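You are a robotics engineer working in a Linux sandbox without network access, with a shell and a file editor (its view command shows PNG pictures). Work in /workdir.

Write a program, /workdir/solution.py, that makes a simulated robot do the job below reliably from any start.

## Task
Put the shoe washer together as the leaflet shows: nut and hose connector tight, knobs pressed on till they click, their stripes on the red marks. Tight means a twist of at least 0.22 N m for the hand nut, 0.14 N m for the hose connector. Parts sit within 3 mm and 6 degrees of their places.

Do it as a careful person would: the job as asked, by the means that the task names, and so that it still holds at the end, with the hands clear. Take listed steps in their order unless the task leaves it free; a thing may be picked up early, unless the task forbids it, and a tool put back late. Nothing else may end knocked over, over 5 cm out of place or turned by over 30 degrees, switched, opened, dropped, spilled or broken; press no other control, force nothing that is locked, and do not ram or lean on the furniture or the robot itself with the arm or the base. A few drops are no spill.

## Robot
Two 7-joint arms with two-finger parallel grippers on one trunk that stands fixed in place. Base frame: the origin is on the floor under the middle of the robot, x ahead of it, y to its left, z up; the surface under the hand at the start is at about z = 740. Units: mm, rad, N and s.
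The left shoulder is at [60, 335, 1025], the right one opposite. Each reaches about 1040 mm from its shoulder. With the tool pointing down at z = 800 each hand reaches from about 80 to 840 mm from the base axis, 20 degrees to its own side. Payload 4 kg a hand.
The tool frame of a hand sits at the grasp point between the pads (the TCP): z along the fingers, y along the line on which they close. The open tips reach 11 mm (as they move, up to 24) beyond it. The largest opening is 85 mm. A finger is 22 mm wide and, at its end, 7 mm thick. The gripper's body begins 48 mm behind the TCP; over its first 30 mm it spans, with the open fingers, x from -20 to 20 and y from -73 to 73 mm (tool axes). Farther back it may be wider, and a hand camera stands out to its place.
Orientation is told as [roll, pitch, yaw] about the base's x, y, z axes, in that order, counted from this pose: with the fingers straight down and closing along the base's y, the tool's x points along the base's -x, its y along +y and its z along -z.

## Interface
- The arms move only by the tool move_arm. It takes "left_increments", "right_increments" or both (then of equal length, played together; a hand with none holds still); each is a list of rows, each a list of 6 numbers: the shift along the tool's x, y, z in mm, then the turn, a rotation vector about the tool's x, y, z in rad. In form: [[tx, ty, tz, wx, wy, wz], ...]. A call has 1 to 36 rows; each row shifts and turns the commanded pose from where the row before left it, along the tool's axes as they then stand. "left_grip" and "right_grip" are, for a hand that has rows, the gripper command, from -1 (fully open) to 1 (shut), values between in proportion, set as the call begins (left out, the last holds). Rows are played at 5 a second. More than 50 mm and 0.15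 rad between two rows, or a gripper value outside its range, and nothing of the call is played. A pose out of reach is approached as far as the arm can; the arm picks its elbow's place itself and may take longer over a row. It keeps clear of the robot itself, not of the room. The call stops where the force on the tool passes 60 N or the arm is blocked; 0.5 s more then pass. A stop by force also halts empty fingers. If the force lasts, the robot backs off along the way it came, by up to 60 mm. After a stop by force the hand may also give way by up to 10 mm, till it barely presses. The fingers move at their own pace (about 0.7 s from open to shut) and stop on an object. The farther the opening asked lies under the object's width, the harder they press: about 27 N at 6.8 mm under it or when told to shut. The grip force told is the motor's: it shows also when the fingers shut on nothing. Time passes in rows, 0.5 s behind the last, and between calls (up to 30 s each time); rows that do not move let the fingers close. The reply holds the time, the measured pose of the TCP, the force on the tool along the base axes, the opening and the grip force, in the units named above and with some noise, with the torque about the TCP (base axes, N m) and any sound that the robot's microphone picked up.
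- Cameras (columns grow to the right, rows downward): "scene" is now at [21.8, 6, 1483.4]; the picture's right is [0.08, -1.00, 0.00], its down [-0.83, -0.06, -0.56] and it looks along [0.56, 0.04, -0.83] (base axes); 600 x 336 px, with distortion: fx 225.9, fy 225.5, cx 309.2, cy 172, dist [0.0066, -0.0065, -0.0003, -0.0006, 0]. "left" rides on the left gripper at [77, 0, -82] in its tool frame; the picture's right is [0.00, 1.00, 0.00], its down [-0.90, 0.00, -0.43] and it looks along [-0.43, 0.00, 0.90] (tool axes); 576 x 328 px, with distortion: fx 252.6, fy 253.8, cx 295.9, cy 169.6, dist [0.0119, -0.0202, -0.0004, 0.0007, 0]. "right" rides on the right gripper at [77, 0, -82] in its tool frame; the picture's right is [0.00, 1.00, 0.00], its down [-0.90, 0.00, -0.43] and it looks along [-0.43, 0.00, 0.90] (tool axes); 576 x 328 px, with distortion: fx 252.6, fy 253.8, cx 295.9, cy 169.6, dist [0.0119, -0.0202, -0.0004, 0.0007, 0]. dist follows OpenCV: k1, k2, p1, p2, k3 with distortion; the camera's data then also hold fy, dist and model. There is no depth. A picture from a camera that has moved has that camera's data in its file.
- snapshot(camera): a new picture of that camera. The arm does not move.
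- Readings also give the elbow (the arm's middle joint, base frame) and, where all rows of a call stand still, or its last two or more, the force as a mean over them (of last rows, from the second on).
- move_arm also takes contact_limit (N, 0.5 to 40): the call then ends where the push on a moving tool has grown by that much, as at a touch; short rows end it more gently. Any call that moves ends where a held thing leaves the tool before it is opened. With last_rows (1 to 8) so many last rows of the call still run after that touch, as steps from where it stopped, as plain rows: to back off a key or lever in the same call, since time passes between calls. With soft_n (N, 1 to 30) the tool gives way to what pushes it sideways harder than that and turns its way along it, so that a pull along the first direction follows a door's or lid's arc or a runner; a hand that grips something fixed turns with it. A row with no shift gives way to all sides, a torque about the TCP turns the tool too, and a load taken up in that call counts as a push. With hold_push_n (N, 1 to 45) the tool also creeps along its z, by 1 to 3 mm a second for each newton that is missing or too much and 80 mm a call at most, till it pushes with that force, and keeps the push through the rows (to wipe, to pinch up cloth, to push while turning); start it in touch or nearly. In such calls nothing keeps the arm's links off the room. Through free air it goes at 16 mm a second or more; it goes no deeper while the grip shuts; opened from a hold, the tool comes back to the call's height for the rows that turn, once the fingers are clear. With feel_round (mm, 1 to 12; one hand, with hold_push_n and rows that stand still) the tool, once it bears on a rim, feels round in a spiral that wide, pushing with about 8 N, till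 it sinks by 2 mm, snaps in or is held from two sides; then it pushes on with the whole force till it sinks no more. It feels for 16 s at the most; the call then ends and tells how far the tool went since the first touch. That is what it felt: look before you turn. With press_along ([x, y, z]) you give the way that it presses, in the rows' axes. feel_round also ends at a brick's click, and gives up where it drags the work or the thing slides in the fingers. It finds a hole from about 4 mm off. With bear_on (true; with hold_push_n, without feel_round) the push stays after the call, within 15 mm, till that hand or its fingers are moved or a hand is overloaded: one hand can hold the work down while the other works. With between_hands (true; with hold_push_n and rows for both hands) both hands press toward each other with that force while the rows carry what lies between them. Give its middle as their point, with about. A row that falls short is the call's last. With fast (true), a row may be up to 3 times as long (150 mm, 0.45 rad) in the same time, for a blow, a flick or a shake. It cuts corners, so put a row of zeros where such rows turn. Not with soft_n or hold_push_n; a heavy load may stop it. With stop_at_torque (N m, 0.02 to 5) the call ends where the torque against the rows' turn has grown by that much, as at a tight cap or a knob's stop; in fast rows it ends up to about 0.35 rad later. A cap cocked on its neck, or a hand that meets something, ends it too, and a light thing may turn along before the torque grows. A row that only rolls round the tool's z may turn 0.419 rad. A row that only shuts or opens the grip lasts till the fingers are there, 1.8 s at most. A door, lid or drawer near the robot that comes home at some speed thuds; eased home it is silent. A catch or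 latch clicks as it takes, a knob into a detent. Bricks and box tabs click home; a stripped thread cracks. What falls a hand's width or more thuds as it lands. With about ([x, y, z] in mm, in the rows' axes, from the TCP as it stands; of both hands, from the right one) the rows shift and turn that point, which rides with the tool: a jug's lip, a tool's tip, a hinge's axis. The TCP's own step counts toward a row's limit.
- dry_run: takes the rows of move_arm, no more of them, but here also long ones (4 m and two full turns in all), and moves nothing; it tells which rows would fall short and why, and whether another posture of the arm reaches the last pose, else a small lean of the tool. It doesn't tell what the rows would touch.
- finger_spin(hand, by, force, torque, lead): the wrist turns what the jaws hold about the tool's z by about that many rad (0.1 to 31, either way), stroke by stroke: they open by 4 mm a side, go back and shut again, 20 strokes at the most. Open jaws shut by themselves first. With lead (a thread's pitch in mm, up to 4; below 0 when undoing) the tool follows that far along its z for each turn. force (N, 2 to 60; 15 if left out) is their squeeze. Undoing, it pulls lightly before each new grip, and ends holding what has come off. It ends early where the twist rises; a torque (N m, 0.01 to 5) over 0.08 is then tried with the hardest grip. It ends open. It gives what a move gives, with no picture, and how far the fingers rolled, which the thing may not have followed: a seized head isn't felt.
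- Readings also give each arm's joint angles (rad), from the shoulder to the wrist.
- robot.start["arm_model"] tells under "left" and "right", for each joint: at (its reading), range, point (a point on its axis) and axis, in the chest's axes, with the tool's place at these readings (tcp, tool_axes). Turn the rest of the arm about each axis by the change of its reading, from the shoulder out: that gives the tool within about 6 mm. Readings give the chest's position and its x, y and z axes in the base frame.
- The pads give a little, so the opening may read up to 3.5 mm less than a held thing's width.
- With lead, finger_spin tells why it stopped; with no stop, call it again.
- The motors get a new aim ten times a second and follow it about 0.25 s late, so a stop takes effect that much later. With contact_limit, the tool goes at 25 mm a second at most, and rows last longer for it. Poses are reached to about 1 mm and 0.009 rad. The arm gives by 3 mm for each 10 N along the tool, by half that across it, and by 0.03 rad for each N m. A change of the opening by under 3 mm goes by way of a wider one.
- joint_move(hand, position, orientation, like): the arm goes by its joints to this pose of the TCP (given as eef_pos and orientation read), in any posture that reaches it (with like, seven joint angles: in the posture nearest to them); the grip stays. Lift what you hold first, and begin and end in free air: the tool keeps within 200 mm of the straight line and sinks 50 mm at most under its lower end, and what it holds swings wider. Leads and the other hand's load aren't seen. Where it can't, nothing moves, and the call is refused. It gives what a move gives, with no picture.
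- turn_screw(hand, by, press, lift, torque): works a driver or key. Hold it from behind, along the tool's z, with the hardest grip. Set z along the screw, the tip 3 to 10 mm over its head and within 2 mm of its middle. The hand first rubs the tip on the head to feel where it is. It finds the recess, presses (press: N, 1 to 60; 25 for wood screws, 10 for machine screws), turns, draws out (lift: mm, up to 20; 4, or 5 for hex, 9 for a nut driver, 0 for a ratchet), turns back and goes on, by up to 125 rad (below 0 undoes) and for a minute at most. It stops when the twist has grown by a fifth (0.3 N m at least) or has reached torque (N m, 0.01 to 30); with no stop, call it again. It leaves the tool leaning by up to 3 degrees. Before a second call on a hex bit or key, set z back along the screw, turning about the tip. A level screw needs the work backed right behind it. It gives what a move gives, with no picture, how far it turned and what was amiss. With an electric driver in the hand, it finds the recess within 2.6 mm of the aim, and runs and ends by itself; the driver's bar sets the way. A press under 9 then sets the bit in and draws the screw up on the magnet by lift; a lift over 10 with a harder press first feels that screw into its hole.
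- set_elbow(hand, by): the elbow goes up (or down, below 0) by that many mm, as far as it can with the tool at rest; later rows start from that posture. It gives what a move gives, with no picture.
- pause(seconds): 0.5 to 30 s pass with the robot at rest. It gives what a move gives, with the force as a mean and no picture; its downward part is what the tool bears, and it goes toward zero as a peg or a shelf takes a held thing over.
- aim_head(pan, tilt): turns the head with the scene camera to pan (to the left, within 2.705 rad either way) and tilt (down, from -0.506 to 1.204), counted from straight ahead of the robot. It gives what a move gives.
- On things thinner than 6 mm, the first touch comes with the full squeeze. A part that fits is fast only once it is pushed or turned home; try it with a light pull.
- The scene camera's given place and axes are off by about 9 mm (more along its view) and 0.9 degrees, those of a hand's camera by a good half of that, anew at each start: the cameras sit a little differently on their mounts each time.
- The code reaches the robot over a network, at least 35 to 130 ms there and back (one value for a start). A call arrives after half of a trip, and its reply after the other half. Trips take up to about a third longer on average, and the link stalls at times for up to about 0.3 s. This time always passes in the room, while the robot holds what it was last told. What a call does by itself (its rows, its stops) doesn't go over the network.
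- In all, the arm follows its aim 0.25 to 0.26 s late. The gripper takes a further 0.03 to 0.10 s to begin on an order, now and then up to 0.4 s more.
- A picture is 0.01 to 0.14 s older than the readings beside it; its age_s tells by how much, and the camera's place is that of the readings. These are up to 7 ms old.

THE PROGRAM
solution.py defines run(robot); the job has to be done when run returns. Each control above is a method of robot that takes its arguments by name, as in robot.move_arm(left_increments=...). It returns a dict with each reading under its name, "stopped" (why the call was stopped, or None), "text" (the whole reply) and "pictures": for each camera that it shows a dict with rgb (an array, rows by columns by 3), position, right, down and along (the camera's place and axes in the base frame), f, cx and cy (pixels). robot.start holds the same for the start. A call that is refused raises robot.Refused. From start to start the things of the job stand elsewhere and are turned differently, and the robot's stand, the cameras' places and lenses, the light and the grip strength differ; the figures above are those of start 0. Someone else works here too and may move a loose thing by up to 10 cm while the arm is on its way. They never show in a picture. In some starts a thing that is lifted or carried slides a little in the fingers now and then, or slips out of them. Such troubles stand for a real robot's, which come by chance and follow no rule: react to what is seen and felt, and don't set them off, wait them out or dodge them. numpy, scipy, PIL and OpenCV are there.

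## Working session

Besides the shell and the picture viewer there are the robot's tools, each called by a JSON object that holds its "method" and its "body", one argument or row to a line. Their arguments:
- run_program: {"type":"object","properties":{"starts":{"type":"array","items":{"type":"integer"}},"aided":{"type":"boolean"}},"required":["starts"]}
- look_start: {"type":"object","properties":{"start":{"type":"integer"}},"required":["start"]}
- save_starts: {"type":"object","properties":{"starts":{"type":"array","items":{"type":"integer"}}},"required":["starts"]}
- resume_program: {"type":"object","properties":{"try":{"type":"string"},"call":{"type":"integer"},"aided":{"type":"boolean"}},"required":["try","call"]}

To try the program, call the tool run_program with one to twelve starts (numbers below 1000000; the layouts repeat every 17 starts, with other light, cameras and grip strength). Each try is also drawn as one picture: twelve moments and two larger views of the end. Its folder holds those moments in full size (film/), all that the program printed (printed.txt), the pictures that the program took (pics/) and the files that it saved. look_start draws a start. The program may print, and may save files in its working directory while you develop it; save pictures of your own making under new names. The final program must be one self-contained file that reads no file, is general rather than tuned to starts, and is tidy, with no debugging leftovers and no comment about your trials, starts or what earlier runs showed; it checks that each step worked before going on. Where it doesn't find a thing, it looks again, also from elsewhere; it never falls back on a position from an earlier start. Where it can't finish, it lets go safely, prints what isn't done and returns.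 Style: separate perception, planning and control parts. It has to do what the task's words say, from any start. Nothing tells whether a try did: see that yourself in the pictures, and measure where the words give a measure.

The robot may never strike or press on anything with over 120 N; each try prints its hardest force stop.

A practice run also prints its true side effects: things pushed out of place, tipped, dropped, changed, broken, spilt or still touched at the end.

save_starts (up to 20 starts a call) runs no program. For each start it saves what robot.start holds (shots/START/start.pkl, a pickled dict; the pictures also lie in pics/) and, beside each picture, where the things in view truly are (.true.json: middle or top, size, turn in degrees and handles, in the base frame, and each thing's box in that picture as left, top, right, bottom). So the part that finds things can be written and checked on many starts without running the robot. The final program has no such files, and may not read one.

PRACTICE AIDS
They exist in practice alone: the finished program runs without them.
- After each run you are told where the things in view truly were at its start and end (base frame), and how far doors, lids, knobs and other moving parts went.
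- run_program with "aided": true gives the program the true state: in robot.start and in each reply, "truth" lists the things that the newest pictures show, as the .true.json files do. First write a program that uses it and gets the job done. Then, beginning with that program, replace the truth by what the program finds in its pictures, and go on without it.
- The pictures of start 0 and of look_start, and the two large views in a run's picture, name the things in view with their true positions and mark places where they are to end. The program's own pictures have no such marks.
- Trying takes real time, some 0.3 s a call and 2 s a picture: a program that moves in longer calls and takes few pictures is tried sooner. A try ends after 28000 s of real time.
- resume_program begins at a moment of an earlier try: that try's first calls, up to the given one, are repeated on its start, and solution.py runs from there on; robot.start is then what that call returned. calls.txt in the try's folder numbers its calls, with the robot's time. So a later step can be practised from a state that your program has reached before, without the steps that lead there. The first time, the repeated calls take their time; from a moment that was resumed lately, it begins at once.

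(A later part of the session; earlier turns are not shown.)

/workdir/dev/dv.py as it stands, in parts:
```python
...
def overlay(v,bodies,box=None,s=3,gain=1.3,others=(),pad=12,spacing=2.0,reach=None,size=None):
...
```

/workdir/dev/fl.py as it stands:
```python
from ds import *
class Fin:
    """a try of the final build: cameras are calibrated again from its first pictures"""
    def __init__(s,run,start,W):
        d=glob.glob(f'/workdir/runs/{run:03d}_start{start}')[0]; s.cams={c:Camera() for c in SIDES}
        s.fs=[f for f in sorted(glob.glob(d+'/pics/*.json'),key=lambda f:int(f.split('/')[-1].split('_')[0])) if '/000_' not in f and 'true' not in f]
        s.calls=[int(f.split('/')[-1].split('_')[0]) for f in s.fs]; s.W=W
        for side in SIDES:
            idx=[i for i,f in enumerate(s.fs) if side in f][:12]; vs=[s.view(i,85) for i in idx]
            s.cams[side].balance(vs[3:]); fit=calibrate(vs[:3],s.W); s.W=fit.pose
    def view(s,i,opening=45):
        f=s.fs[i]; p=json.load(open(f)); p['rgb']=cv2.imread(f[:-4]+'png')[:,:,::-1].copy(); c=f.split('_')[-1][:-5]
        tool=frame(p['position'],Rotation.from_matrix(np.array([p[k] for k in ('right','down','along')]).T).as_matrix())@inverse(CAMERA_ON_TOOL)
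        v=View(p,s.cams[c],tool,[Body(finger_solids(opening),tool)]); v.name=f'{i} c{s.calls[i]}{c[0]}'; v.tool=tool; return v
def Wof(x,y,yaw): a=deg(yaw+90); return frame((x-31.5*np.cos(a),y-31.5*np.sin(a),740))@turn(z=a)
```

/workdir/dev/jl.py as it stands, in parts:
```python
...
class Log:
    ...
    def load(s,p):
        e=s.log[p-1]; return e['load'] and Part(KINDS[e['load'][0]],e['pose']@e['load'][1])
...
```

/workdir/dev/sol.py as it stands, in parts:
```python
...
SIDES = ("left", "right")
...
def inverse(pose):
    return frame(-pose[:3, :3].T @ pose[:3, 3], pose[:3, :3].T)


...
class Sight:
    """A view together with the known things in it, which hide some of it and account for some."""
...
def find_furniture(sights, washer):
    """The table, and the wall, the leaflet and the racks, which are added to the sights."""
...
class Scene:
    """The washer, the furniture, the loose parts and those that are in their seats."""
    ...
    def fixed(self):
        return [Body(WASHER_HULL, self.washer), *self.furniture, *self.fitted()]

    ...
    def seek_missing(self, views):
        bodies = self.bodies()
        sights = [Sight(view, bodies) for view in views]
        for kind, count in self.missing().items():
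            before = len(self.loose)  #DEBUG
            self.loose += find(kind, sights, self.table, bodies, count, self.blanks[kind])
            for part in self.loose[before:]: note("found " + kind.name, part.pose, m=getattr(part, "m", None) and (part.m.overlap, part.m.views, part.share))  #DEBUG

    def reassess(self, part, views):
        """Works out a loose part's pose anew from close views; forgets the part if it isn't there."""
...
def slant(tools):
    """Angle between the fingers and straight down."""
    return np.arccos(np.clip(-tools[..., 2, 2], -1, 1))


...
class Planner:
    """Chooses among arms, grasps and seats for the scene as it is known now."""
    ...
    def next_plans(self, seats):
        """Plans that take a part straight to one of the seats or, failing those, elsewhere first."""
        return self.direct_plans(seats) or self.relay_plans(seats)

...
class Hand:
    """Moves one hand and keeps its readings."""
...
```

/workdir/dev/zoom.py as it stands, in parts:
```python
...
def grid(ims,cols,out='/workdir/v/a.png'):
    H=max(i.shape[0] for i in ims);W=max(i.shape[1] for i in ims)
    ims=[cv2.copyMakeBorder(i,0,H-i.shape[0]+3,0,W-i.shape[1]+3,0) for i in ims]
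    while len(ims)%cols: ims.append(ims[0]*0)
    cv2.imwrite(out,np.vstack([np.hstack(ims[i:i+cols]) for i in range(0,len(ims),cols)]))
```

View /workdir/v/a.png

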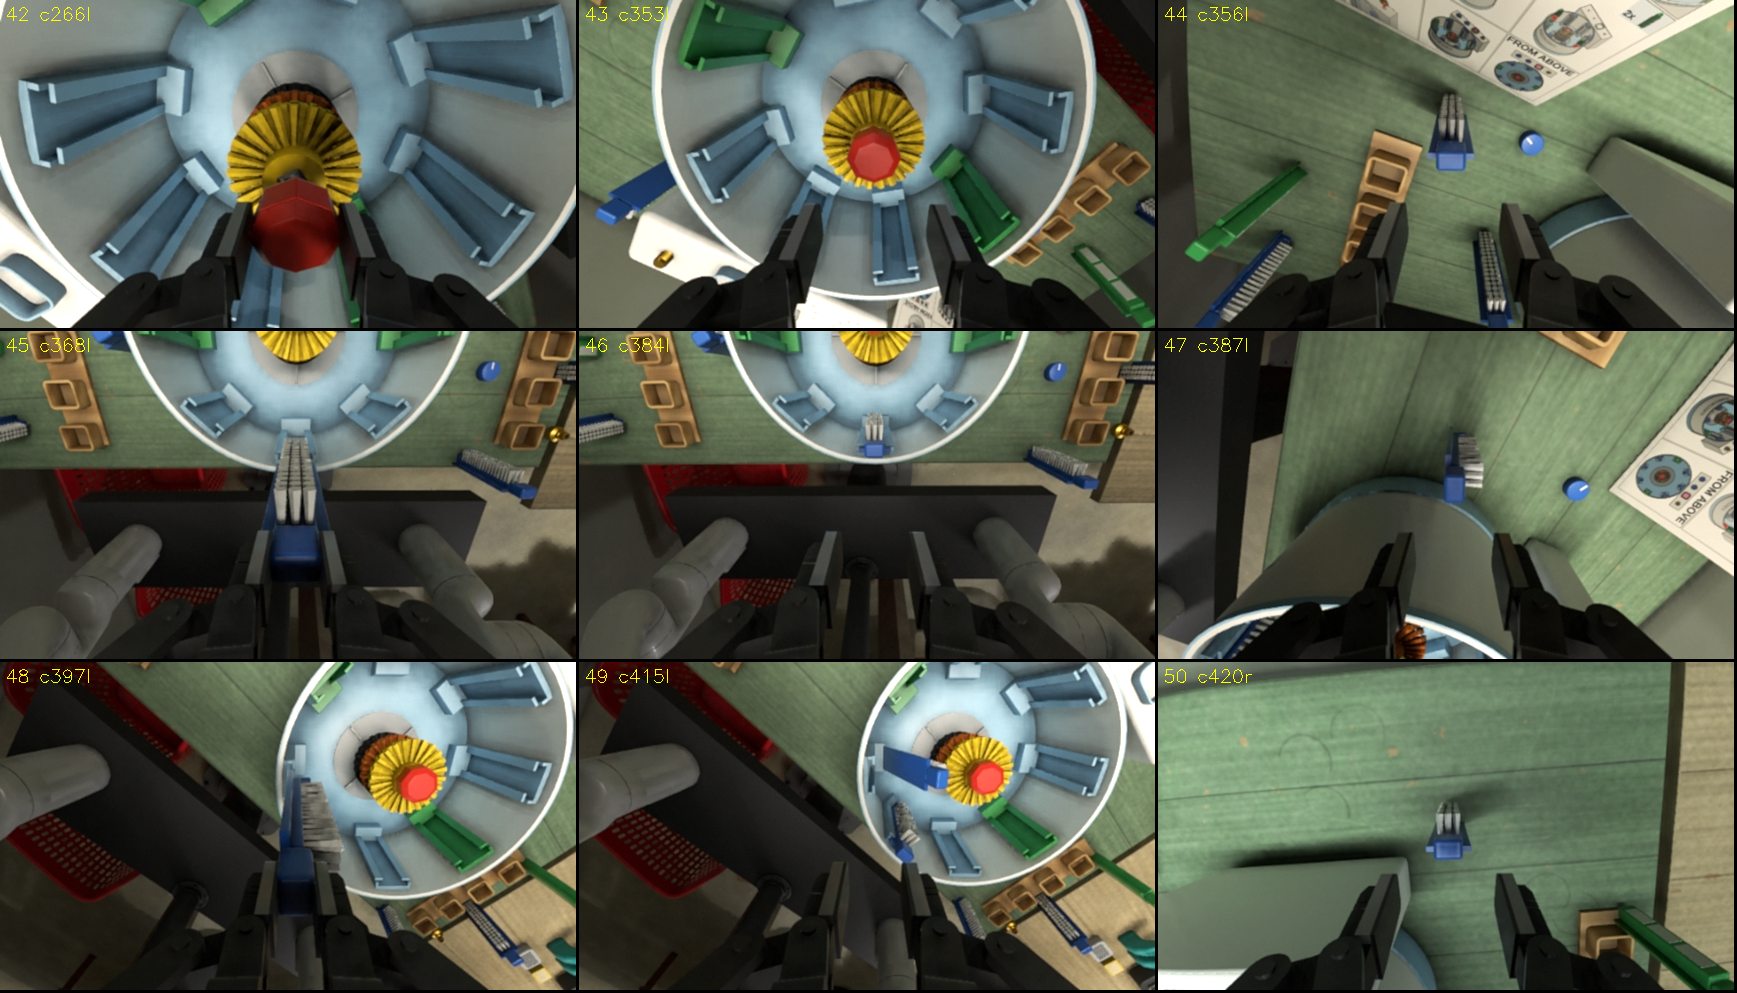

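```bash
cd /workdir; sed -n 153,380p src/40_finding.py
```

```text
            for colour in set(self.colours):
                own = self.colours == colour
                total += (dot(sight.votes(colour, points[:, own]), shown[:, own])
                          * norm(place - sight.view.eye) ** 2 / norm(offsets) ** 3)
        return total


def jostled(poses, spreads, middle):
    """Poses shifted and turned at random, in their own axes and about a point of theirs."""
    steps = CHANCE.normal(size=(len(poses), 6)) * spreads
    moves = np.tile(np.eye(4), (len(poses), 1, 1))
    moves[:, :3, :3] = Rotation.from_rotvec(steps[:, 3:]).as_matrix()
    moves[:, :3, 3] = steps[:, :3] + middle - moves[:, :3, :3] @ middle
    return poses @ moves


def climb(rate, poses, spreads, middle, chains=16, rounds=9):
    """Improves the best rated poses by trial, dropping the laggards; gives three, the best first."""
    ratings = rate(poses)
    for number in range(rounds):
        best = np.argsort(-ratings)[:max(3, int(chains * 0.72 ** number))]
        poses, ratings, brood = poses[best], ratings[best], max(5, 60 // len(best))
        young = jostled(poses.repeat(brood, 0), np.multiply(spreads, 0.75 ** number), middle)
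        poses = np.concatenate([poses[:, None], young.reshape(len(best), brood, 4, 4)], 1)
        ratings = np.c_[ratings, rate(young).reshape(len(best), brood)]
        poses, ratings = poses[np.arange(len(best)), ratings.argmax(1)], ratings.max(1)
    return poses[np.argsort(-ratings)], np.sort(ratings)[::-1]


def scattered(pose, xs, ys, headings):
    return np.array([pose @ shift(x, y) @ turn(z=angle) for x, y, angle in itertools.product(xs, ys, headings)])


def locate(solids, sights, poses, spread, attitude=np.eye(4)):
    """The level pose, at or near one of `poses`, at which a large thing suits the sights best."""
    skin, place = Skin(solids), poses[:, :3, 3].mean(0)
    spreads = (spread, spread, 0, 0, 0, spread / norm(skin.points - skin.middle).max())
    poses, ratings = climb(lambda tried: skin.scores(tried @ attitude, sights, place),
                           poses, spreads, np.zeros(3), chains=10, rounds=10)
    return poses[0], ratings[0]


def over_table(table, points, beyond=150):
    """Which points are over the table, or a little beyond its ends, where another may adjoin it."""
    return np.all(abs(apply(inverse(table.pose), points)[..., :2]) < np.add(TABLE[0].half, (0, beyond)), axis=-1)


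def seeds(kind, sights, table):
    """Points over the table at which the sights agree on a patch of a part's colour, the likeliest first."""
    rises = np.r_[min(kind.height, 30) / 2, np.arange(20, 200, 6)]
    lines = []
    for sight in sights:
        rays, depths = sight.patches(kind)
        rays, depths = rays[rays[:, 2] < -0.3], depths[rays[:, 2] < -0.3]
        depths = np.minimum(depths, (TABLE_HEIGHT - sight.view.eye[2]) / rays[:, 2])
        lines += list(sight.view.eye + rays[:, None] * (depths[:, None] + rises / rays[:, 2:])[..., None])
    if not lines:
        return []
    lines = np.array(lines)
    around = [np.zeros(3)] + [apply(turn(z=angle), (0.7 * kind.patch, 0, 0)) for angle in np.arange(6) * np.pi / 3]
    votes = sum(sight.votes(kind.colour, lines + offset) + 0.5 * abs(sight.votes(kind.colour, lines + offset))
                for sight in sights for offset in around) / len(around)
    votes = np.where(over_table(table, lines), votes - rises / 400, -1)
    points, votes = lines[np.arange(len(lines)), votes.argmax(1)], votes.max(1)
    return [points[number] for number in np.argsort(-votes) if votes[number] > 0.15]


def rough_poses(kind, seed, sights, ground):
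    """Likely poses of a part at a seed: upright on the ground, and lying or leaning."""
    skin, corners = Skin(kind.solids), corners_of(kind.solids)
    eye = min((sight.view.eye for sight in sights), key=lambda place: norm(place - seed))

    def heights(poses):
        return (poses[:, 2, :3] @ corners.T).min(1) + poses[:, 2, 3] - ground

    def guesses(leans, rolls=2 * np.pi):
        angles = np.c_[CHANCE.uniform(0, 2 * np.pi, len(leans)), leans, CHANCE.uniform(0, rolls, len(leans))]
        poses = np.tile(np.eye(4), (len(leans), 1, 1))
        poses[:, :3, :3] = Rotation.from_euler("ZYZ", angles).as_matrix()
        poses[:, 2, 3] -= heights(poses)
        offsets = poses[:, :3, 2] * CHANCE.uniform(0, kind.height, (len(leans), 1))
        along = (poses[:, 2, 3] + offsets[:, 2] - seed[2]) / (eye[2] - seed[2]) * CHANCE.integers(0, 2, len(leans))
        poses[:, :2, 3] = (seed + along[:, None] * (eye - seed) - offsets + CHANCE.normal(0, 4, offsets.shape))[:, :2]
        return poses

    def rate(poses):
        above = heights(poses)
        return skin.scores(poses, sights, seed) * (1 - 0.004 * above.clip(0, 25) + 0.03 * above.clip(-25, 0))

    if not kind.is_long:
        upright = climb(rate, guesses(np.zeros(60)), (4, 4, 0, 0, 0, 0.4), skin.middle, 4, 7)[0][0]
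        leaning = climb(rate, guesses(np.full(100, np.pi / 2)), (4, 4, 4, 0.2, 0.2, 0.4), skin.middle, 8, 7)[0][0]
        if not kind.tumbles:
            return [upright, leaning]
        lying = climb(rate, guesses(np.full(100, np.pi / 2), 0), (0, 4, 4, 0.4, 0, 0), skin.middle, 8, 7)[0][0]
        return [upright, leaning, lying, *([upright @ kind.tipped(np.pi)] if kind is NUT else [])]
    found, fallen = [], CHANCE.choice([0.3, 0.6, 0.9, 1.2, 1.4] + [np.pi / 2] * 4, 500)
    for leans, spreads in ((np.zeros(100), (3, 3, 5, 0, 0, 0.4)), (fallen, (4, 4, 12, 0.1, 0.1, 0.4))):
        found.append((*(best[0] for best in climb(rate, guesses(leans), spreads, skin.middle, 12, 7)), spreads))
    poses = []
    for pose, rating, spreads in found:
        if rating >= max(other[1] - 0.15 * abs(other[1]) for other in found):
            # The outline tells little of the roll round the long axis, or of which end is which.
            for end, side in itertools.product((0, np.pi) if lean(pose) > 0.9 else (0,), (0, np.pi)):
                variants = [pose @ shift(*skin.middle) @ turn(y=end) @ turn(z=side + roll) @ shift(*-skin.middle)
                            for roll in np.arange(-2, 3) * np.pi / 5]
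                closer = np.multiply(spreads, (0.7,) * 5 + (0.4,))
                poses.append(climb(rate, np.array(variants), closer, skin.middle, 5)[0][0])
    return poses


def aligned(part, views, others):
    """A level part turned so that its hole, ribs, corners or stripe lie on the views' crispest edges."""
    kind = part.kind

    def crispness(pose):
        groups = [group for group in (Edges(view, Part(kind, pose), others, 1.5) for view in views) if group.count]
        for group in groups:
            group.measure(1.0)
        return sum(group.weight.sum() - 0.3 * group.count for group in groups)

    def best(pose):
        on_a_flat = abs(pose[2, 2]) < 0.5
        angles = deg(np.arange(0, 360 / kind.symmetry, 45 if on_a_flat else 5 if kind is DISC else 10))
        return max((pose @ turn(z=angle) for angle in angles), key=crispness)

    tips = [(np.pi, 0), *(deg([(90, 0), (-90, 0), (0, 90), (0, -90)]) if kind is CUP else ())] if kind.tumbles else []
    kept = best(part.pose)
    poses = [kept, *(best(part.pose @ kind.tipped(*tip)) for tip in tips)]
    return Part(kind, max(poses, key=lambda pose: crispness(pose) + 5 * (pose is kept)))


def refine(part, views, others=(), reaches=(5, 3, 2, 1.5)):
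    """Fits a part's edges; one that is level stays so, and on the table if it is there."""
    rise = 0.001 if abs(part.above_table) < 0.1 else 4
    spreads = (4, 4, rise, 1e-5, 1e-5, 0.2) if part.is_level else (5, 5, 5, 0.12, 0.12, 0.12)
    return fit_edges(views, part, spreads, reaches, others, frame(part.middle))


def grounded(part):
    """A part set on the table, if it nearly is."""
    return Part(part.kind, raised(part.pose, -part.above_table)) if part.above_table < 4 else part


def measure(part, views, others):
    """Like `refine`, but for a level part it also finds what the outline doesn't tell."""
    fit = refine(part, views, others)
    part = Part(part.kind, fit.pose)
    if not part.is_level:
        return fit
    if part.kind.symmetry and not part.kind.is_long:
        part = aligned(grounded(part), views, others)
    return refine(grounded(part), views, others, (2, 1.5, 1.5))


def estimate(kind, seed, sights, bodies, guesses=()):
    """The fit that best accounts for the sights at a seed; level unless it clearly isn't, and rather upright."""
    ground = seed[2] + 5 - first_hit(bodies, seed + 5 * UP, -UP[None])[0]

    def rating(fit):
        part = Part(kind, fit.pose)
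        gain = match(part, sights, seed).gain
        if "RATE" in globals(): RATE.append((round(np.degrees(lean(fit.pose))), round(np.degrees(np.arctan2(*fit.pose[1::-1, 2]))), round(gain), round(fit.share, 2)))  #DEBUG
        likelihood = (0.1 if kind.is_long else 0.25) * part.is_level + 0.05 * part.is_upright
        return gain + abs(gain) * (0.5 * fit.share + likelihood)

    poses = [*guesses, *rough_poses(kind, seed, sights, ground if ground > TABLE_HEIGHT + 45 else TABLE_HEIGHT)]
    return max((measure(Part(kind, pose), [sight.view for sight in sights[:4]], bodies) for pose in poses), key=rating)


def collides(part, bodies):
    """Whether a part would be deep inside one of the bodies."""
    core = apply(part.pose, Skin(part.solids).points)
    return any(np.mean(body.distance(core) < -2) > 0.3 for body in bodies)


def find(kind, sights, table, bodies, wanted, blanks):
    """Up to `wanted` parts of a kind; each is added to the sights and to `bodies` as it is found.

    At `blanks` a close look has shown none, so only a sure find counts there.
    """
    found, doubtful, tried = [], [], []

    def accept(part):
        found.append(part)
        bodies.append(part)
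        for sight in sights:
            sight.add(part)

    for seed in seeds(kind, sights, table):
        if len(found) == wanted or len(tried) > 3 * wanted + 6:
            break
        if any(norm(seed - other) < 20 for other in tried) or any(part.distance(seed) < 12 for part in found):
            continue
        near = [sight for sight in sights if sight.view.sees(seed[None], bodies)[0]]
        near = sorted(near, key=lambda sight: norm(sight.view.eye - seed))[:7]
        if not any(sight.votes(kind.colour, seed[None, None])[0, 0] for sight in near):
            continue
        tried.append(seed)
        fit = estimate(kind, seed, near, bodies)
        part = Part(kind, fit.pose)
        if collides(part, bodies) or not over_table(table, part.middle):
            continue
        agreement = match(part, near)
        part.m, part.share = agreement, fit.share  #DEBUG
        if agreement.overlap > 0.6 and fit.share > 0.6 and agreement.views > min(1.2, 0.6 * len(sights)):
            accept(part)
        elif all(norm(part.middle - blank) > 30 for blank in blanks):
            likeness = agreement.overlap * fit.share
            if likeness > (0.25 if over_table(table, part.middle, 0) else 0.4) and agreement.views > 0.3:
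                doubtful.append((likeness * min(agreement.views, 1.5), part))
    for _, part in sorted(doubtful, key=lambda pair: -pair[0]):
        agreement = match(part, sights)
        if len(found) < wanted and agreement.overlap > 0.4 and agreement.views > 0.3:
            accept(part)
    return found


def fit_held(view, part, tool, bodies, margin):
    """Fits a part between the fingers.  That it has slid or tipped counts only if the fit is better by `margin`."""
    closing = tool[:3, 1]
    up = unit(UP - closing * closing[2])
    pivot = frame(tool[:3, 3], np.c_[np.cross(closing, up), closing, up])
    spin = 0.03 if part.kind is KNOB else 0.002     # the pads set a part's heading; only the knob's stripe tells more

    def slid(pose, across):
        return fit_edges([view], Part(part.kind, pose), (across, 0.3, 3, 0.01, 0.06, spin), (6, 3, 2, 1.5), pivot=pivot)
```

```bash
cd /workdir; cat src/60_grasps.py; cat build.py; ls dev | tr '\n' ' '
```

```text
# ======================================================================================
# Planning: grasps and placings
# ======================================================================================

HOVER = 90.0            # the hand takes its last look from this far above a grasp
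ABOVE_MOUTH = 16.0      # a part is brought this far above where it goes in
RELEASE = 9.0           # the fingers open by this much to let go
MOST_DROP = 65.0        # the farthest that a part may slide down the spindle by itself
STANDING, LYING, INVERTED = 0.0, np.pi / 2, np.pi       # tilts at which a part can be rested on the table
PARKED_HAND = (block("finger", (-130, 130), (-130, 130), (-30, 500)),)


def hold(pads, spin, tilt, width, bite, cost=0.0):
    """A grip with a point between the pads, `bite` short of their tips: the tool's pose, the width and a cost."""
    return shift(*pads) @ downward(spin, tilt) @ shift(z=bite - finger_tip(width)), width, cost


def end_holds(kind):
    """Grips from above on a part's hub, body or tab, which leave it free to be put in."""
    bite = 8.0 if kind.is_long else 6.0
    tilts = deg([14, 27, 37, 46, 55, *((66,) if kind.is_long else ())])
    for number, tilt in itertools.product(range(kind.facets), (0, *tilts, *-tilts)):
        spin, width = 2 * np.pi * number / kind.facets, kind.widths[number % len(kind.widths)]
        pads = np.array([*kind.grip_at, kind.tip_floor + bite * np.cos(tilt) + PAD_HALF * abs(np.sin(tilt))])
        across_corners = len(kind.widths) > 1 and abs(wrap(spin, np.pi / 2)) > 0.1
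        # A tab that lies on the table can't be gripped as deep as its middle.
        for short in (0, 3, 6, 8.5) if kind.is_long and abs(tilt) > 0.75 else (0,):
            yield hold(pads + apply(turn(z=spin), (short * np.sign(tilt), 0, 0)), spin, tilt, width, bite,
                       short / 12 + across_corners)


def side_holds(kind):
    """Grips across a long part, to lay it elsewhere: from its two edges, its back and its front."""
    back = kind.solids[1].outer.outline[:, 1].max()
    sides = ((2 * back, 3), (40, 12 - back), (2 * back, 3), (22, back - 6))     # width, and how deep the tips go
    for number, tilt, height in itertools.product(range(4), deg([72, 90, 108]), (55, 85, 115)):
        width, depth = sides[number]
        pads = apply(turn(z=number * np.pi / 2), (8 * np.sin(tilt) + PAD_HALF * abs(np.cos(tilt)) - depth, 0, height))
        yield hold(pads, number * np.pi / 2, tilt, width, 8, abs(height - 85) / 100)
        yield hold(pads, number * np.pi / 2 + np.pi, -tilt, width, 8, abs(height - 85) / 100)


def tumbled_holds(kind):
    """Grips on a small part that has fallen over: from below, from its side, and across its ends."""
    middle = shift(z=kind.height / 2)
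    for tool, width, cost in end_holds(kind):
        yield kind.tipped(np.pi) @ tool, width, cost
    for number, tilt in itertools.product(range(kind.facets), deg([-105, -90, -75, 75, 90, 105])):
        yield hold((0, 0, np.mean(kind.solids[0].z)), 2 * np.pi * number / kind.facets, tilt,
                   kind.widths[number % len(kind.widths)], 6, 0.5)
    for spin, tilt in itertools.product((0, np.pi), np.arange(24) * np.pi / 12):
        tool, width, cost = hold((0, 0, 0), spin, tilt, kind.height, 6, 0.5)
        yield middle @ turn(x=np.pi / 2) @ tool, width, cost


@lru_cache
def holds_on(kind):
    """All grips on a part, as tables of the tool's poses in its frame, of widths and of costs."""
    more = side_holds(kind) if kind.is_long else tumbled_holds(kind) if kind.tumbles else ()
    return [np.array(column) for column in zip(*end_holds(kind), *more)]


def lifted(tools, lifts):
    """Tool poses raised by each of the lifts, as steeply as what is between the fingers lets them."""
    closing = tools[..., :3, 1]
    poses = np.repeat(tools[..., None, :, :], len(lifts), axis=-3)
    poses[..., :3, 3] += unit(UP - closing * closing[..., 2:])[..., None, :] * np.array(lifts, float)[:, None]
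    return poses


def slant(tools):
    """Angle between the fingers and straight down."""
    return np.arccos(np.clip(-tools[..., 2, 2], -1, 1))


def pick_costs(arm, bodies, tools, width):
    """The cost of gripping at each tool pose (inf where it can't be done), and the opening to come with."""
    costs, openings = np.full(len(tools), np.inf), np.zeros(len(tools))
    ways = lifted(tools, (0, 12, 25, 42, 64, HOVER))
    strain = arm.strain(ways).max(1)
    able = np.flatnonzero((strain < 0.9) & (slant(tools) < deg(60)))
    able = able[Room(arm, [], width).heights(tools[able]) > 1] if len(able) else able
    for spare, penalty in ((22, 0.0), (11, 0.35)) if len(able) else ():
        room = Room(arm, bodies, width + spare).clearance(ways[able]).min(1)
        cost = np.where(room > 1.5, penalty + ramp(room, 20, 0) + 1.5 * ramp(room, 5, 1.5), np.inf)
        better = cost < costs[able]
        costs[able[better]], openings[able[better]] = cost[better], width + spare
    return costs + strain + 1.2 * slant(tools) + 2 * abs(tools[:, 2, 1]), openings


def place_costs(arm, bodies, seat, tools, width, slack=0.0):
    """The cost of bringing a part home with each tool pose, and how far above it the hand must let go.

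    With a `slack` of 1 the bounds are a little wider, as befits a part that is in the hand already.
    """
    costs, drops = np.full(len(tools), np.inf), np.zeros(len(tools))
    top = max(seat.entry + ABOVE_MOUTH, 50)
    lifts = np.linspace(top, 0, int(top / (9 if seat.way == "slide" else 25)) + 2)
    ways = lifted(tools, lifts)
    if seat.way == "screw":     # the hand needs room for its strokes
        ways = np.concatenate([ways, turned(tools[:, None], -0.45), turned(tools[:, None], 0.45)], axis=1)
    strain = arm.strain(ways).max(1)
    most_slant = deg((60 if seat.way == "rest" else 52) + 4 * slack)
    able = np.flatnonzero((strain < 0.9 + 0.15 * slack) & (slant(tools) < most_slant))
    if len(able):
        room = np.minimum.accumulate(Room(arm, bodies, width + RELEASE).clearance(ways[able]), axis=1)
        if seat.way == "slide":
            last = np.maximum(np.sum(room > 4, axis=1) - 1, 0)
            room, drops[able] = room[np.arange(len(able)), last], lifts[last]
        else:
            room = room[:, -1]
        most_drop = np.clip(SPINDLE_TOP - 20 - seat.pose[2, 3], 0, MOST_DROP + 5 * slack)
        fits = (room > 1 - slack) & (drops[able] <= most_drop)
        tightness = 2 * ramp(room, ROOMY, 1) if seat.way == "rest" else 0.5 * ramp(room, 12, 1)
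        costs[able] = np.where(fits, tightness + drops[able] / 70, np.inf)
    return costs + strain + 1.2 * slant(tools), drops


def tabulate(costs_of, tools, widths):
    """Applies a cost function to a table of tool poses, once for each pose that differs and a width at a time."""
    widths, results = np.broadcast_to(widths, tools.shape[:-2]), np.zeros((2, *tools.shape[:-2]))
    for width in np.unique(widths):
        chosen = tools[widths == width]
        keys = np.rint(100 * chosen).astype(int).reshape(-1, 16)
        _, firsts, copies = np.unique(keys, return_index=True, return_inverse=True, axis=0)
        results[:, widths == width] = np.array(costs_of(chosen[firsts], width))[:, copies.ravel()]
    return results


@dataclass
class Plan:
    """How an arm is to pick a part up so that it can put it in a seat."""
    cost: float
    arm: Arm
    part: Part
    seat: Seat
    tool: np.ndarray
    width: float
    opening: float

    @property
    def hover(self):
        return lifted(self.tool, [HOVER])[0]


@dataclass
class Shove(Plan):
    """How an arm is to push a part along the table with its fingers shut; `tool` is where the push begins."""
    stroke: np.ndarray


@dataclass
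class Placing:
    """How the part in a hand is to go into a seat."""
    cost: float
    seat: Seat
    goal: np.ndarray    # the part's pose in the washer's frame
    drop: float


class Planner:
    """Chooses among arms, grasps and seats for the scene as it is known now."""

    def __init__(self, scene, arms):
        self.scene, self.arms = scene, arms
        self.refused = []   # plans that turned out not to work

    def obstacles(self, arm, *without):
        parked = [Body(PARKED_HAND, frame(other.rest[:3, 3])) for other in self.arms if other is not arm]
        return [*self.scene.bodies(*without), *parked]

    def is_refused(self, arm, tools):
        """Which tool poses are like those of an arm's plans that didn't work."""
        unlike = [norm((tools - plan.tool)[..., :3, 3]) / 40 + norm(norm((tools - plan.tool)[..., :3, :3])) / 0.55
                  for plan in self.refused if plan.arm is arm]
        return np.any(np.less(unlike, 1), axis=0)

    def plans(self, parts, seats, arms=None, near=None):
        """All workable plans, the cheapest first; `near` is a tool pose to stay close to."""
        found = []
        for arm, part in itertools.product(arms or self.arms, parts):
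            holds, widths, costs = holds_on(part.kind)
            bodies, tools = self.obstacles(arm, part), part.pose @ holds
            picks, openings = tabulate(partial(pick_costs, arm, bodies), tools, widths)
            costs = costs + picks + 0.8 * ramp(-arm.sign * part.middle[1], 0, 300)
            if near is not None:
                costs += 0.6 * norm(norm(tools[:, :3, :3] - near[:3, :3])) + norm((tools - near)[:, :3, 3]) / 60
            able = np.flatnonzero(np.isfinite(costs) & ~self.is_refused(arm, tools))
            for seat in seats if len(able) else ():
                homes = self.scene.washer @ seat.goals @ holds[able, None]
                places = tabulate(partial(place_costs, arm, bodies, seat), homes, widths[able, None])[0].min(1)
                found += [Plan(costs[at] + place, arm, part, seat, tools[at], widths[at], openings[at])
                          for at, place in zip(able, places) if np.isfinite(place)]
        return sorted(found, key=lambda plan: plan.cost)

    def next_plans(self, seats):
        """Plans that take a part straight to one of the seats or, failing those, elsewhere first."""
        return self.direct_plans(seats) or self.relay_plans(seats)

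    def direct_plans(self, seats):
        """Plans for the next part of a step, shared out so that awkward parts get the easy seats."""
        # A small part that has fallen over is stood up first, since it is measured best that way.
        parts = [part for part in self.scene.parts(seats[0].kind) if not part.kind.tumbles or lean(part.pose) < 0.5]
        plans = self.plans(parts, seats)
        costs = np.full((len(parts), len(seats)), 30.0)
        for plan in plans[::-1]:
            costs[parts.index(plan.part), seats.index(plan.seat)] = plan.cost
        pairs = {(parts[row], seats[column]) for row, column in zip(*linear_sum_assignment(costs))}
        return sorted(plans, key=lambda plan: (plan.part, plan.seat) not in pairs)

    def relay_plans(self, seats):
        """Plans to put a part elsewhere on the table, for when no grasp takes it from where it is to a seat.

        It is stood up if that is easy.  Else it is first brought to where it has more room, or laid on its side.
        """
        parts, plans = self.scene.parts(seats[0].kind), []
        for tilt, least, onward in ((STANDING, 0, lambda part: self.plans([part], seats)),
                                    (LYING, 0.2, partial(self._ways_to_tip, STANDING)),
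                                    (INVERTED, 2.5, partial(self._ways_to_tip, LYING))):
            limit = plans[0].cost - 0.5 if plans else np.inf
            if limit > 3.5:
                plans = self._relays([part for part in parts if lean(part.pose) >= least], tilt, onward, limit) + plans
        return plans

    def _ways_to_tip(self, tilt, part):
        return self.plans([part], self._rests(part, tilt, [np.r_[part.middle[:2], TABLE_HEIGHT]]))

    def _relays(self, parts, tilt, plans_from, limit):
        """Plans to rest a part at a tilt where the next step costs less than a limit, the cheapest in all first."""
        found = [plan for part, arm in itertools.product(parts, self.arms)
                 for plan in self.plans([part], self.resting_places(arm, part, tilt), [arm])]
        onward = {}
        for plan in sorted(found, key=lambda plan: plan.cost):
            if plan.seat not in onward and len(onward) < 40 and np.less(list(onward.values()), limit).sum() < 12:
                with self.scene.without(plan.part):
                    plans = plans_from(Part(plan.part.kind, self.scene.washer @ plan.seat.pose))
                onward[plan.seat] = plans[0].cost if plans else np.inf
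        found = [plan for plan in found if onward.get(plan.seat, np.inf) < limit]
        return sorted(found, key=lambda plan: plan.cost + onward[plan.seat])

    def placings(self, arm, load, width, seats, near):
        """The ways to put a held part in one of the seats, the cheapest first."""
        found = []
        for seat in seats:
            tools = self.scene.washer @ seat.goals @ inverse(load.pose)
            costs, drops = place_costs(arm, self.obstacles(arm), seat, tools, width, 1)
            costs += 0.1 * abs(arm.roll(tools) - arm.roll(near))
            found += [Placing(cost, seat, goal, drop) for cost, goal, drop in zip(costs, seat.goals, drops)
                      if np.isfinite(cost)]
        return sorted(found, key=lambda placing: placing.cost)

    def _room_over(self, spots, part):
        """How far all but a part is from the space over each of some spots on the table."""
        column = spots[:, None] + np.array([15, 60, 120, 180])[:, None] * UP
        return np.min([body.distance(column) for body in self.scene.bodies(part)], axis=(0, 2))

    def resting_places(self, arm, part, tilt):
        """Free places on the table, as seats, where an arm may rest a part at a tilt; the handiest first."""
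        spots = apply(self.scene.table.pose, list(itertools.product(range(-255, 200, 30), range(-495, 496, 30), [0])))
        room = self._room_over(spots, part) - part.kind.patch
        handy = arm.shoulder[:2] + (470, -30 * arm.sign)
        cramped = np.where(room < 25, np.inf, 2 * ramp(room, 130 if tilt else 90, 25))
        costs = norm(spots[:, :2] - handy) / 250 + cramped
        chosen = []
        for spot in spots[np.argsort(costs)[:np.isfinite(costs).sum()]]:
            if len(chosen) < 6 and all(norm(spot - other) > 75 for other in chosen):
                chosen.append(spot)
        if abs(part.above_table) < 5 and abs(lean(part.pose) - tilt) > 1:
            chosen.append(np.r_[part.middle[:2], TABLE_HEIGHT])
        with self.scene.without(part):
            return self._rests(part, tilt, chosen)

    def _rests(self, part, tilt, spots):
        """Seats at spots on the table for a part at a tilt, in each of the headings that leave room round it."""
        kind, along = part.kind, part.pose[:3, 2]
        level = unit(along * (1, 1, 0) + 1e-3 * part.pose[:3, 1])
        tipped = swing(along, np.sin(tilt) * level + np.cos(tilt) * UP) @ frame(rotation=part.pose[:3, :3])
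        attitude = tipped @ shift(z=-kind.height / 2)
        attitude = raised(attitude, -Part(kind, attitude).bounds[0][2])
        seats, bodies = [], self.scene.bodies()
        for spot, angle in itertools.product(spots, np.arange(8) * np.pi / 4):
            pose = frame(spot) @ turn(z=angle) @ attitude
            balls = apply(pose, kind.spheres[:, :3])
            if all(body.distance(balls).min() > 25 for body in bodies):
                pose = inverse(self.scene.washer) @ pose
                seats.append(Seat(kind, pose, "rest", pose[2, 3] + 40))
        return seats

    def shoves(self, kind):
        """Ways to push a part that lies boxed in on the table to where it has more room, the best first."""
        lying = [part for part in self.scene.parts(kind)
                 if part.above_table < 4 and not (kind.is_long and lean(part.pose) < 0.7)]
        found = [shove for part in lying for cost, stroke in self._strokes(part) for arm in self.arms
                 for shove in self._shoves(arm, part, stroke, cost)]
        return sorted(found, key=lambda shove: shove.cost)

    def _strokes(self, part):
        """The shifts by which a part can slide to where it has more room, each with a cost."""
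        lengths, spot = np.arange(0, 200, 15), np.r_[part.middle[:2], TABLE_HEIGHT]
        for angle in np.arctan2(part.pose[1, 2], part.pose[0, 2]) + np.arange(16) * np.pi / 8:
            strokes = lengths[:, None] * apply(turn(z=angle), (1, 0, 0))
            skin = apply(part.pose, Skin(part.solids).points) + strokes[:, None]
            apart = np.min([body.distance(skin) for body in self.scene.bodies(part)], axis=(0, 2))
            free = apart >= min(apart[0], 0) - 0.1 * lengths     # it may graze what it lies against
            free &= self.scene.table.distance(spot + strokes + 90 * unit(strokes)) < 1
            room = self._room_over(spot + strokes, part).clip(max=90)
            costs = np.where(np.cumprod(free) * (room - room[0]) > 10, lengths / 150 - room / 25, np.inf)
            yield from ((costs[at], strokes[at]) for at in np.argsort(costs)[:5:2] if np.isfinite(costs[at]))

    def _shoves(self, arm, part, stroke, cost):
        """The attitudes in which a hand can come down behind a part and push it by a stroke."""
        way, alone, room = unit(stroke), Room(arm, [part], 0), Room(arm, self.obstacles(arm, part), 0)
        backs = np.arange(12, 30 + part.kind.height / 2 + part.kind.patch, 3)
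        for spin, tilt in itertools.product(np.arange(8) * np.pi / 4, (0, 0.35, -0.35, 0.7, -0.7, 1, -1)):
            tool = hold(part.middle, np.arctan2(way[1], way[0]) + spin, tilt, 0, 12)[0]
            starts = np.array([shift(*-back * way) for back in backs]) @ raised(tool, 4 - room.heights(tool)[0])
            behind = np.flatnonzero(alone.clearance(lifted(starts, (0, 12, 30))).min(1) > 5)
            if len(behind):
                start = starts[behind[0]]
                push = line(start, shift(*stroke) @ start, 20)
                path = np.concatenate([lifted(start, (0, 30, HOVER)), push, lifted(push[-1], (30, HOVER))])
                strain, least = arm.strain(path).max(), room.clearance(path).min()
                if strain < 0.9 and least > 2:
                    extra = strain + abs(tilt) / 2 + abs(np.sin(2 * spin)) + ramp(least, 12, 2)
                    yield Shove(cost + extra, arm, part, None, start, 0, 0, stroke)
import glob,sys,os
os.chdir('/workdir')
parts=[open(f).read().strip('\n') for f in sorted(glob.glob('src/*.py'))]
code='\n\n\n'.join(parts)+'\n'
debug=open('dev/debug.py').read()
open('dev/sol.py','w').write(code+'\n\n'+debug)
extra=''.join('\n\n'+open(f).read() for f in sys.argv[1:] if f[0]!='-')
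if '-f' in sys.argv: open('solution.py','w').write(''.join(l.replace(' as refusal:  #NAME',':') for l in code.splitlines(True) if not l.rstrip().endswith('#DEBUG')))
elif '-n' not in sys.argv: open('solution.py','w').write(code+'\n\n'+debug+extra)
a.pkl b.pkl ba.py c1.py c2.py c3.py c4.py c5.py c6.py c7.py c8.py cal.pkl cal004.npy cal005r.npy col.pkl col.py d1.py d2.py d3.py debug.py ds.py dv.py e1.py e2.py e3.py e4.py e_.py ed.py el.py f1.py f2.py f3.py f4.py f5.py fake.py fl.py fur.pkl g1.py g2.py h1.py h2.py h3.py h4.py h5.py h6.py held.pkl held2.pkl jl.py k1.py k2.py k3.py k4.py lg.sh log.pkl m1.py m2.py m3.py m4.py mk.py mounts0.pkl o1.txt o2.txt p1.py p2.py p3.py p4.py parts.pkl pb2.py probe_base.py q1.py q2.py q3.py q4.py q5.py q6.py q7.py q8.py q9.py r1.py r2.py r3.py r4.py r5.py s1.py sb.sh sheet.py sol.py t.py t1.py t2.py t3.py t4.py t5.py test_elbow.py test_unwind.py washer.pkl x_knob.py x_shove.py x_tumble.py zoom.py 
```

```bash
cd /workdir/dev; export OMP_NUM_THREADS=1 OPENBLAS_NUM_THREADS=1; cat x_shove.py | head -60; cat > r6.py <<'E'
import sys; sys.argv=sys.argv[:1]+['/tmp/x.pkl']
from r2 import *
F=pickle.load(open('/tmp/F302.pkl','rb'))
vs=[F.view(i,85) for i in range(24)]
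sc=Scene(F.W); sc.table,sc.furniture=find_furniture([Sight(v,sc.fixed()[:1]) for v in vs[3:12]+vs[15:24]],sc.washer)
st=pickle.load(open('/workdir/shots/13/start.pkl','rb'))
class R: start=st
pl=Planner(sc,[Hand(R,s).arm for s in SIDES])
seats=[s for st in sc.steps for s in st]
for idx,fill in (([95,96,97],[s for k,s in enumerate(seats) if k!=9]),([49],[s for k,s in enumerate(seats) if k!=9])):
    sc.loose=[]; sc.filled={s:s.pose for s in fill}
    views=[F.view(i,85 if i>49 else 30) for i in idx]
    t=time.time(); sc.seek_missing(views); print(time.time()-t)
    for p in sc.loose:
        print(inverse(sc.washer)@p.pose, p.middle)
        sc.reassess(p,views); print(p in sc.loose, inverse(sc.washer)@p.pose)
        for filled in (fill,seats[:7]+[seats[10]]):
            sc.filled={s:s.pose for s in filled}
            P=pl.next_plans([seats[9]]); print(len(P),[(round(q.cost,2),q.arm.sign,round(np.degrees(slant(q.tool))),q.width,q.seat.way) for q in P[:6]])
    if len(idx)>1: grid([overlay(v,sc.loose,'all',1,1.2) for v in views],3)
E
python3 r6.py 2>&1 | grep -v " washer  share"
```

```text
def _move(job, part, seats_of):
    P = job.planner; kind = part.kind
    for attempt in range(4):
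        plans = sorted((p for arm in P.arms for p in P.plans([part], seats_of(arm), [arm])), key=lambda p: p.cost)
        note("HARNESS move " + kind.name, part.pose, plans=len(plans))
        try:
            hand, plan = job.approach(plans)
            view = hand.look(); keep(job, hand, "hover")
            if not job.scene.confirm(part, view): job.inspect(part); raise Setback("moved")
            hand, plan = job.approach(P.plans([part], [plan.seat], [hand.arm], plan.tool) + [plan])
            P.refused.append(plan)
            job.grasp(hand, plan); hand.rise(70)
            if not job.put_in(hand, [plan.seat]): raise Setback("harness")
            P.refused.clear()
            part = job.scene.parts(kind)[-1]; job.inspect(part)
            return part if part in job.scene.loose else job.scene.parts(kind)[-1]
        except Setback as s:
            print("harness setback", s); job.recover()
        if part not in job.scene.loose: part = job.scene.parts(kind)[-1]
    return part
def _ram(job, part, body):
    P = job.planner
    for _ in range(3):
        skin = apply(part.pose, Skin(part.solids).points); best = []
        if body.distance(skin).min() < 4: break
        for a in np.arange(32) * np.pi / 16:
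            way = apply(turn(z=a), (1, 0, 0)); L = np.arange(0, 250, 1.0)
            d = body.distance(skin + L[:, None, None] * way).min(1)
            if (d < 0).any(): best.append((L[np.argmax(d < 0)] + 6, a, way))
        for L, a, way in sorted(best, key=lambda b: b[0])[:6]:
            S = sorted((s for arm in P.arms for s in P._shoves(arm, part, L * way, 0)), key=lambda s: s.cost)
            if S: break
        note("HARNESS ram", part.pose, L=L, n=len(S))
        try: job.push_clear(S)
        except Setback as s: print("harness setback", s); job.recover()
        if part not in job.scene.loose: part = job.scene.parts(part.kind)[-1]
    return part
def _only(job, part, step):
    sc = job.scene
    for other in sc.parts(part.kind):
        if other is not part: sc.loose.remove(other); sc.furniture.append(other)
    sc.steps[sc.steps.index(step)] = step[:1] if not part.kind.is_long else step[:1]
    job.fill(step[:1])
def run(robot):
    CAP[0] = 2200
    job = Job(robot); job.get_bearings(); sc = job.scene; P = job.planner
    mode = int(abs(robot.start["left_eef_pos"][0]) * 10) % 2
    washer = Body(WASHER_HULL, sc.washer)
    try:
        for kind in ((CONNECTOR, FILTER), (KNOB, BRUSH))[mode]:
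            step = [s for s in sc.steps if s[0].kind is kind][0]
            part = sc.parts(kind)[0]
            if kind.is_long:
                racks = [b for b in sc.furniture if b.solids is RACK]
                rack = min(racks, key=lambda b: norm(b.pose[:3, 3] - part.middle))
                def seats_of(arm):
                    with sc.without(part):
                        spots = [apply(rack.pose, (x, y, 0)) for x in (-50, 0, 50) for y in (-95, -120, 95, 120)]
                        spots = [s for s in spots if sc.table.distance(s + (-60, 0, 0)) < 1]
                        S = P._rests(part, LYING, spots)
t0 r4 c2 p0 found wall brush @[398.1, 35.6, 819.5] yaw 47.0 lean 20 m=[0.76 2.40 0.82]
0.7578179836273193
[[  0.68  -0.69   0.24 -74.39]
 [  0.74   0.63  -0.24  76.75]
 [  0.02   0.35   0.94  79.46]
 [  0.     0.     0.     1.  ]] [418.7   14.75 899.25]
t0 r5 c2 p0 reassess wall brush @[400.3, 32.9, 820.1] yaw 45.8 lean 19 share=0.84 overlap=0.78 moved=[3.60 0.03]
True [[  0.69  -0.68   0.23 -72.13]
 [  0.72   0.65  -0.23  74.03]
 [  0.01   0.32   0.95  80.13]
 [  0.     0.     0.     1.  ]]
15 [(np.float64(0.65), 1, 5, np.float64(23.0), 'rail'), (np.float64(0.94), 1, 8, np.float64(23.0), 'rail'), (np.float64(0.96), -1, 19, np.float64(23.0), 'rail'), (np.float64(0.96), -1, 19, np.float64(23.0), 'rail'), (np.float64(1.2), -1, 33, np.float64(23.0), 'rail'), (np.float64(1.2), -1, 33, np.float64(23.0), 'rail')]
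15 [(np.float64(0.65), 1, 5, np.float64(23.0), 'rail'), (np.float64(0.94), 1, 8, np.float64(23.0), 'rail'), (np.float64(0.96), -1, 19, np.float64(23.0), 'rail'), (np.float64(0.96), -1, 19, np.float64(23.0), 'rail'), (np.float64(1.2), -1, 33, np.float64(23.0), 'rail'), (np.float64(1.2), -1, 33, np.float64(23.0), 'rail')]
t0 r5 c2 p0 found wall brush @[384.2, 31.4, 804.2] yaw 3.9 lean 25 m=[0.89 0.84 0.64]
0.20897126197814941
[[  0.96   0.02   0.29 -88.21]
 [  0.07   0.95  -0.31  72.44]
 [ -0.28   0.32   0.91  64.21]
 [  0.     0.     0.     1.  ]] [408.67   5.05 881.24]
t0 r6 c2 p0 reassess wall brush @[396.6, 30.1, 810.5] yaw 41.5 lean 19 share=0.94 overlap=0.91 moved=[13.89 0.70]
True [[  0.74  -0.62   0.24 -75.88]
 [  0.67   0.71  -0.23  71.23]
 [ -0.03   0.33   0.94  70.47]
 [  0.     0.     0.     1.  ]]
11 [(np.float64(0.72), 1, 6, np.float64(23.0), 'rail'), (np.float64(0.98), 1, 8, np.float64(23.0), 'rail'), (np.float64(1.06), -1, 19, np.float64(23.0), 'rail'), (np.float64(1.06), -1, 19, np.float64(23.0), 'rail'), (np.float64(1.35), -1, 6, np.float64(23.0), 'rail'), (np.float64(1.35), -1, 6, np.float64(23.0), 'rail')]
12 [(np.float64(0.72), 1, 6, np.float64(23.0), 'rail'), (np.float64(0.98), 1, 8, np.float64(23.0), 'rail'), (np.float64(1.06), -1, 19, np.float64(23.0), 'rail'), (np.float64(1.06), -1, 19, np.float64(23.0), 'rail'), (np.float64(1.35), -1, 6, np.float64(23.0), 'rail'), (np.float64(1.35), -1, 6, np.float64(23.0), 'rail')]
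```

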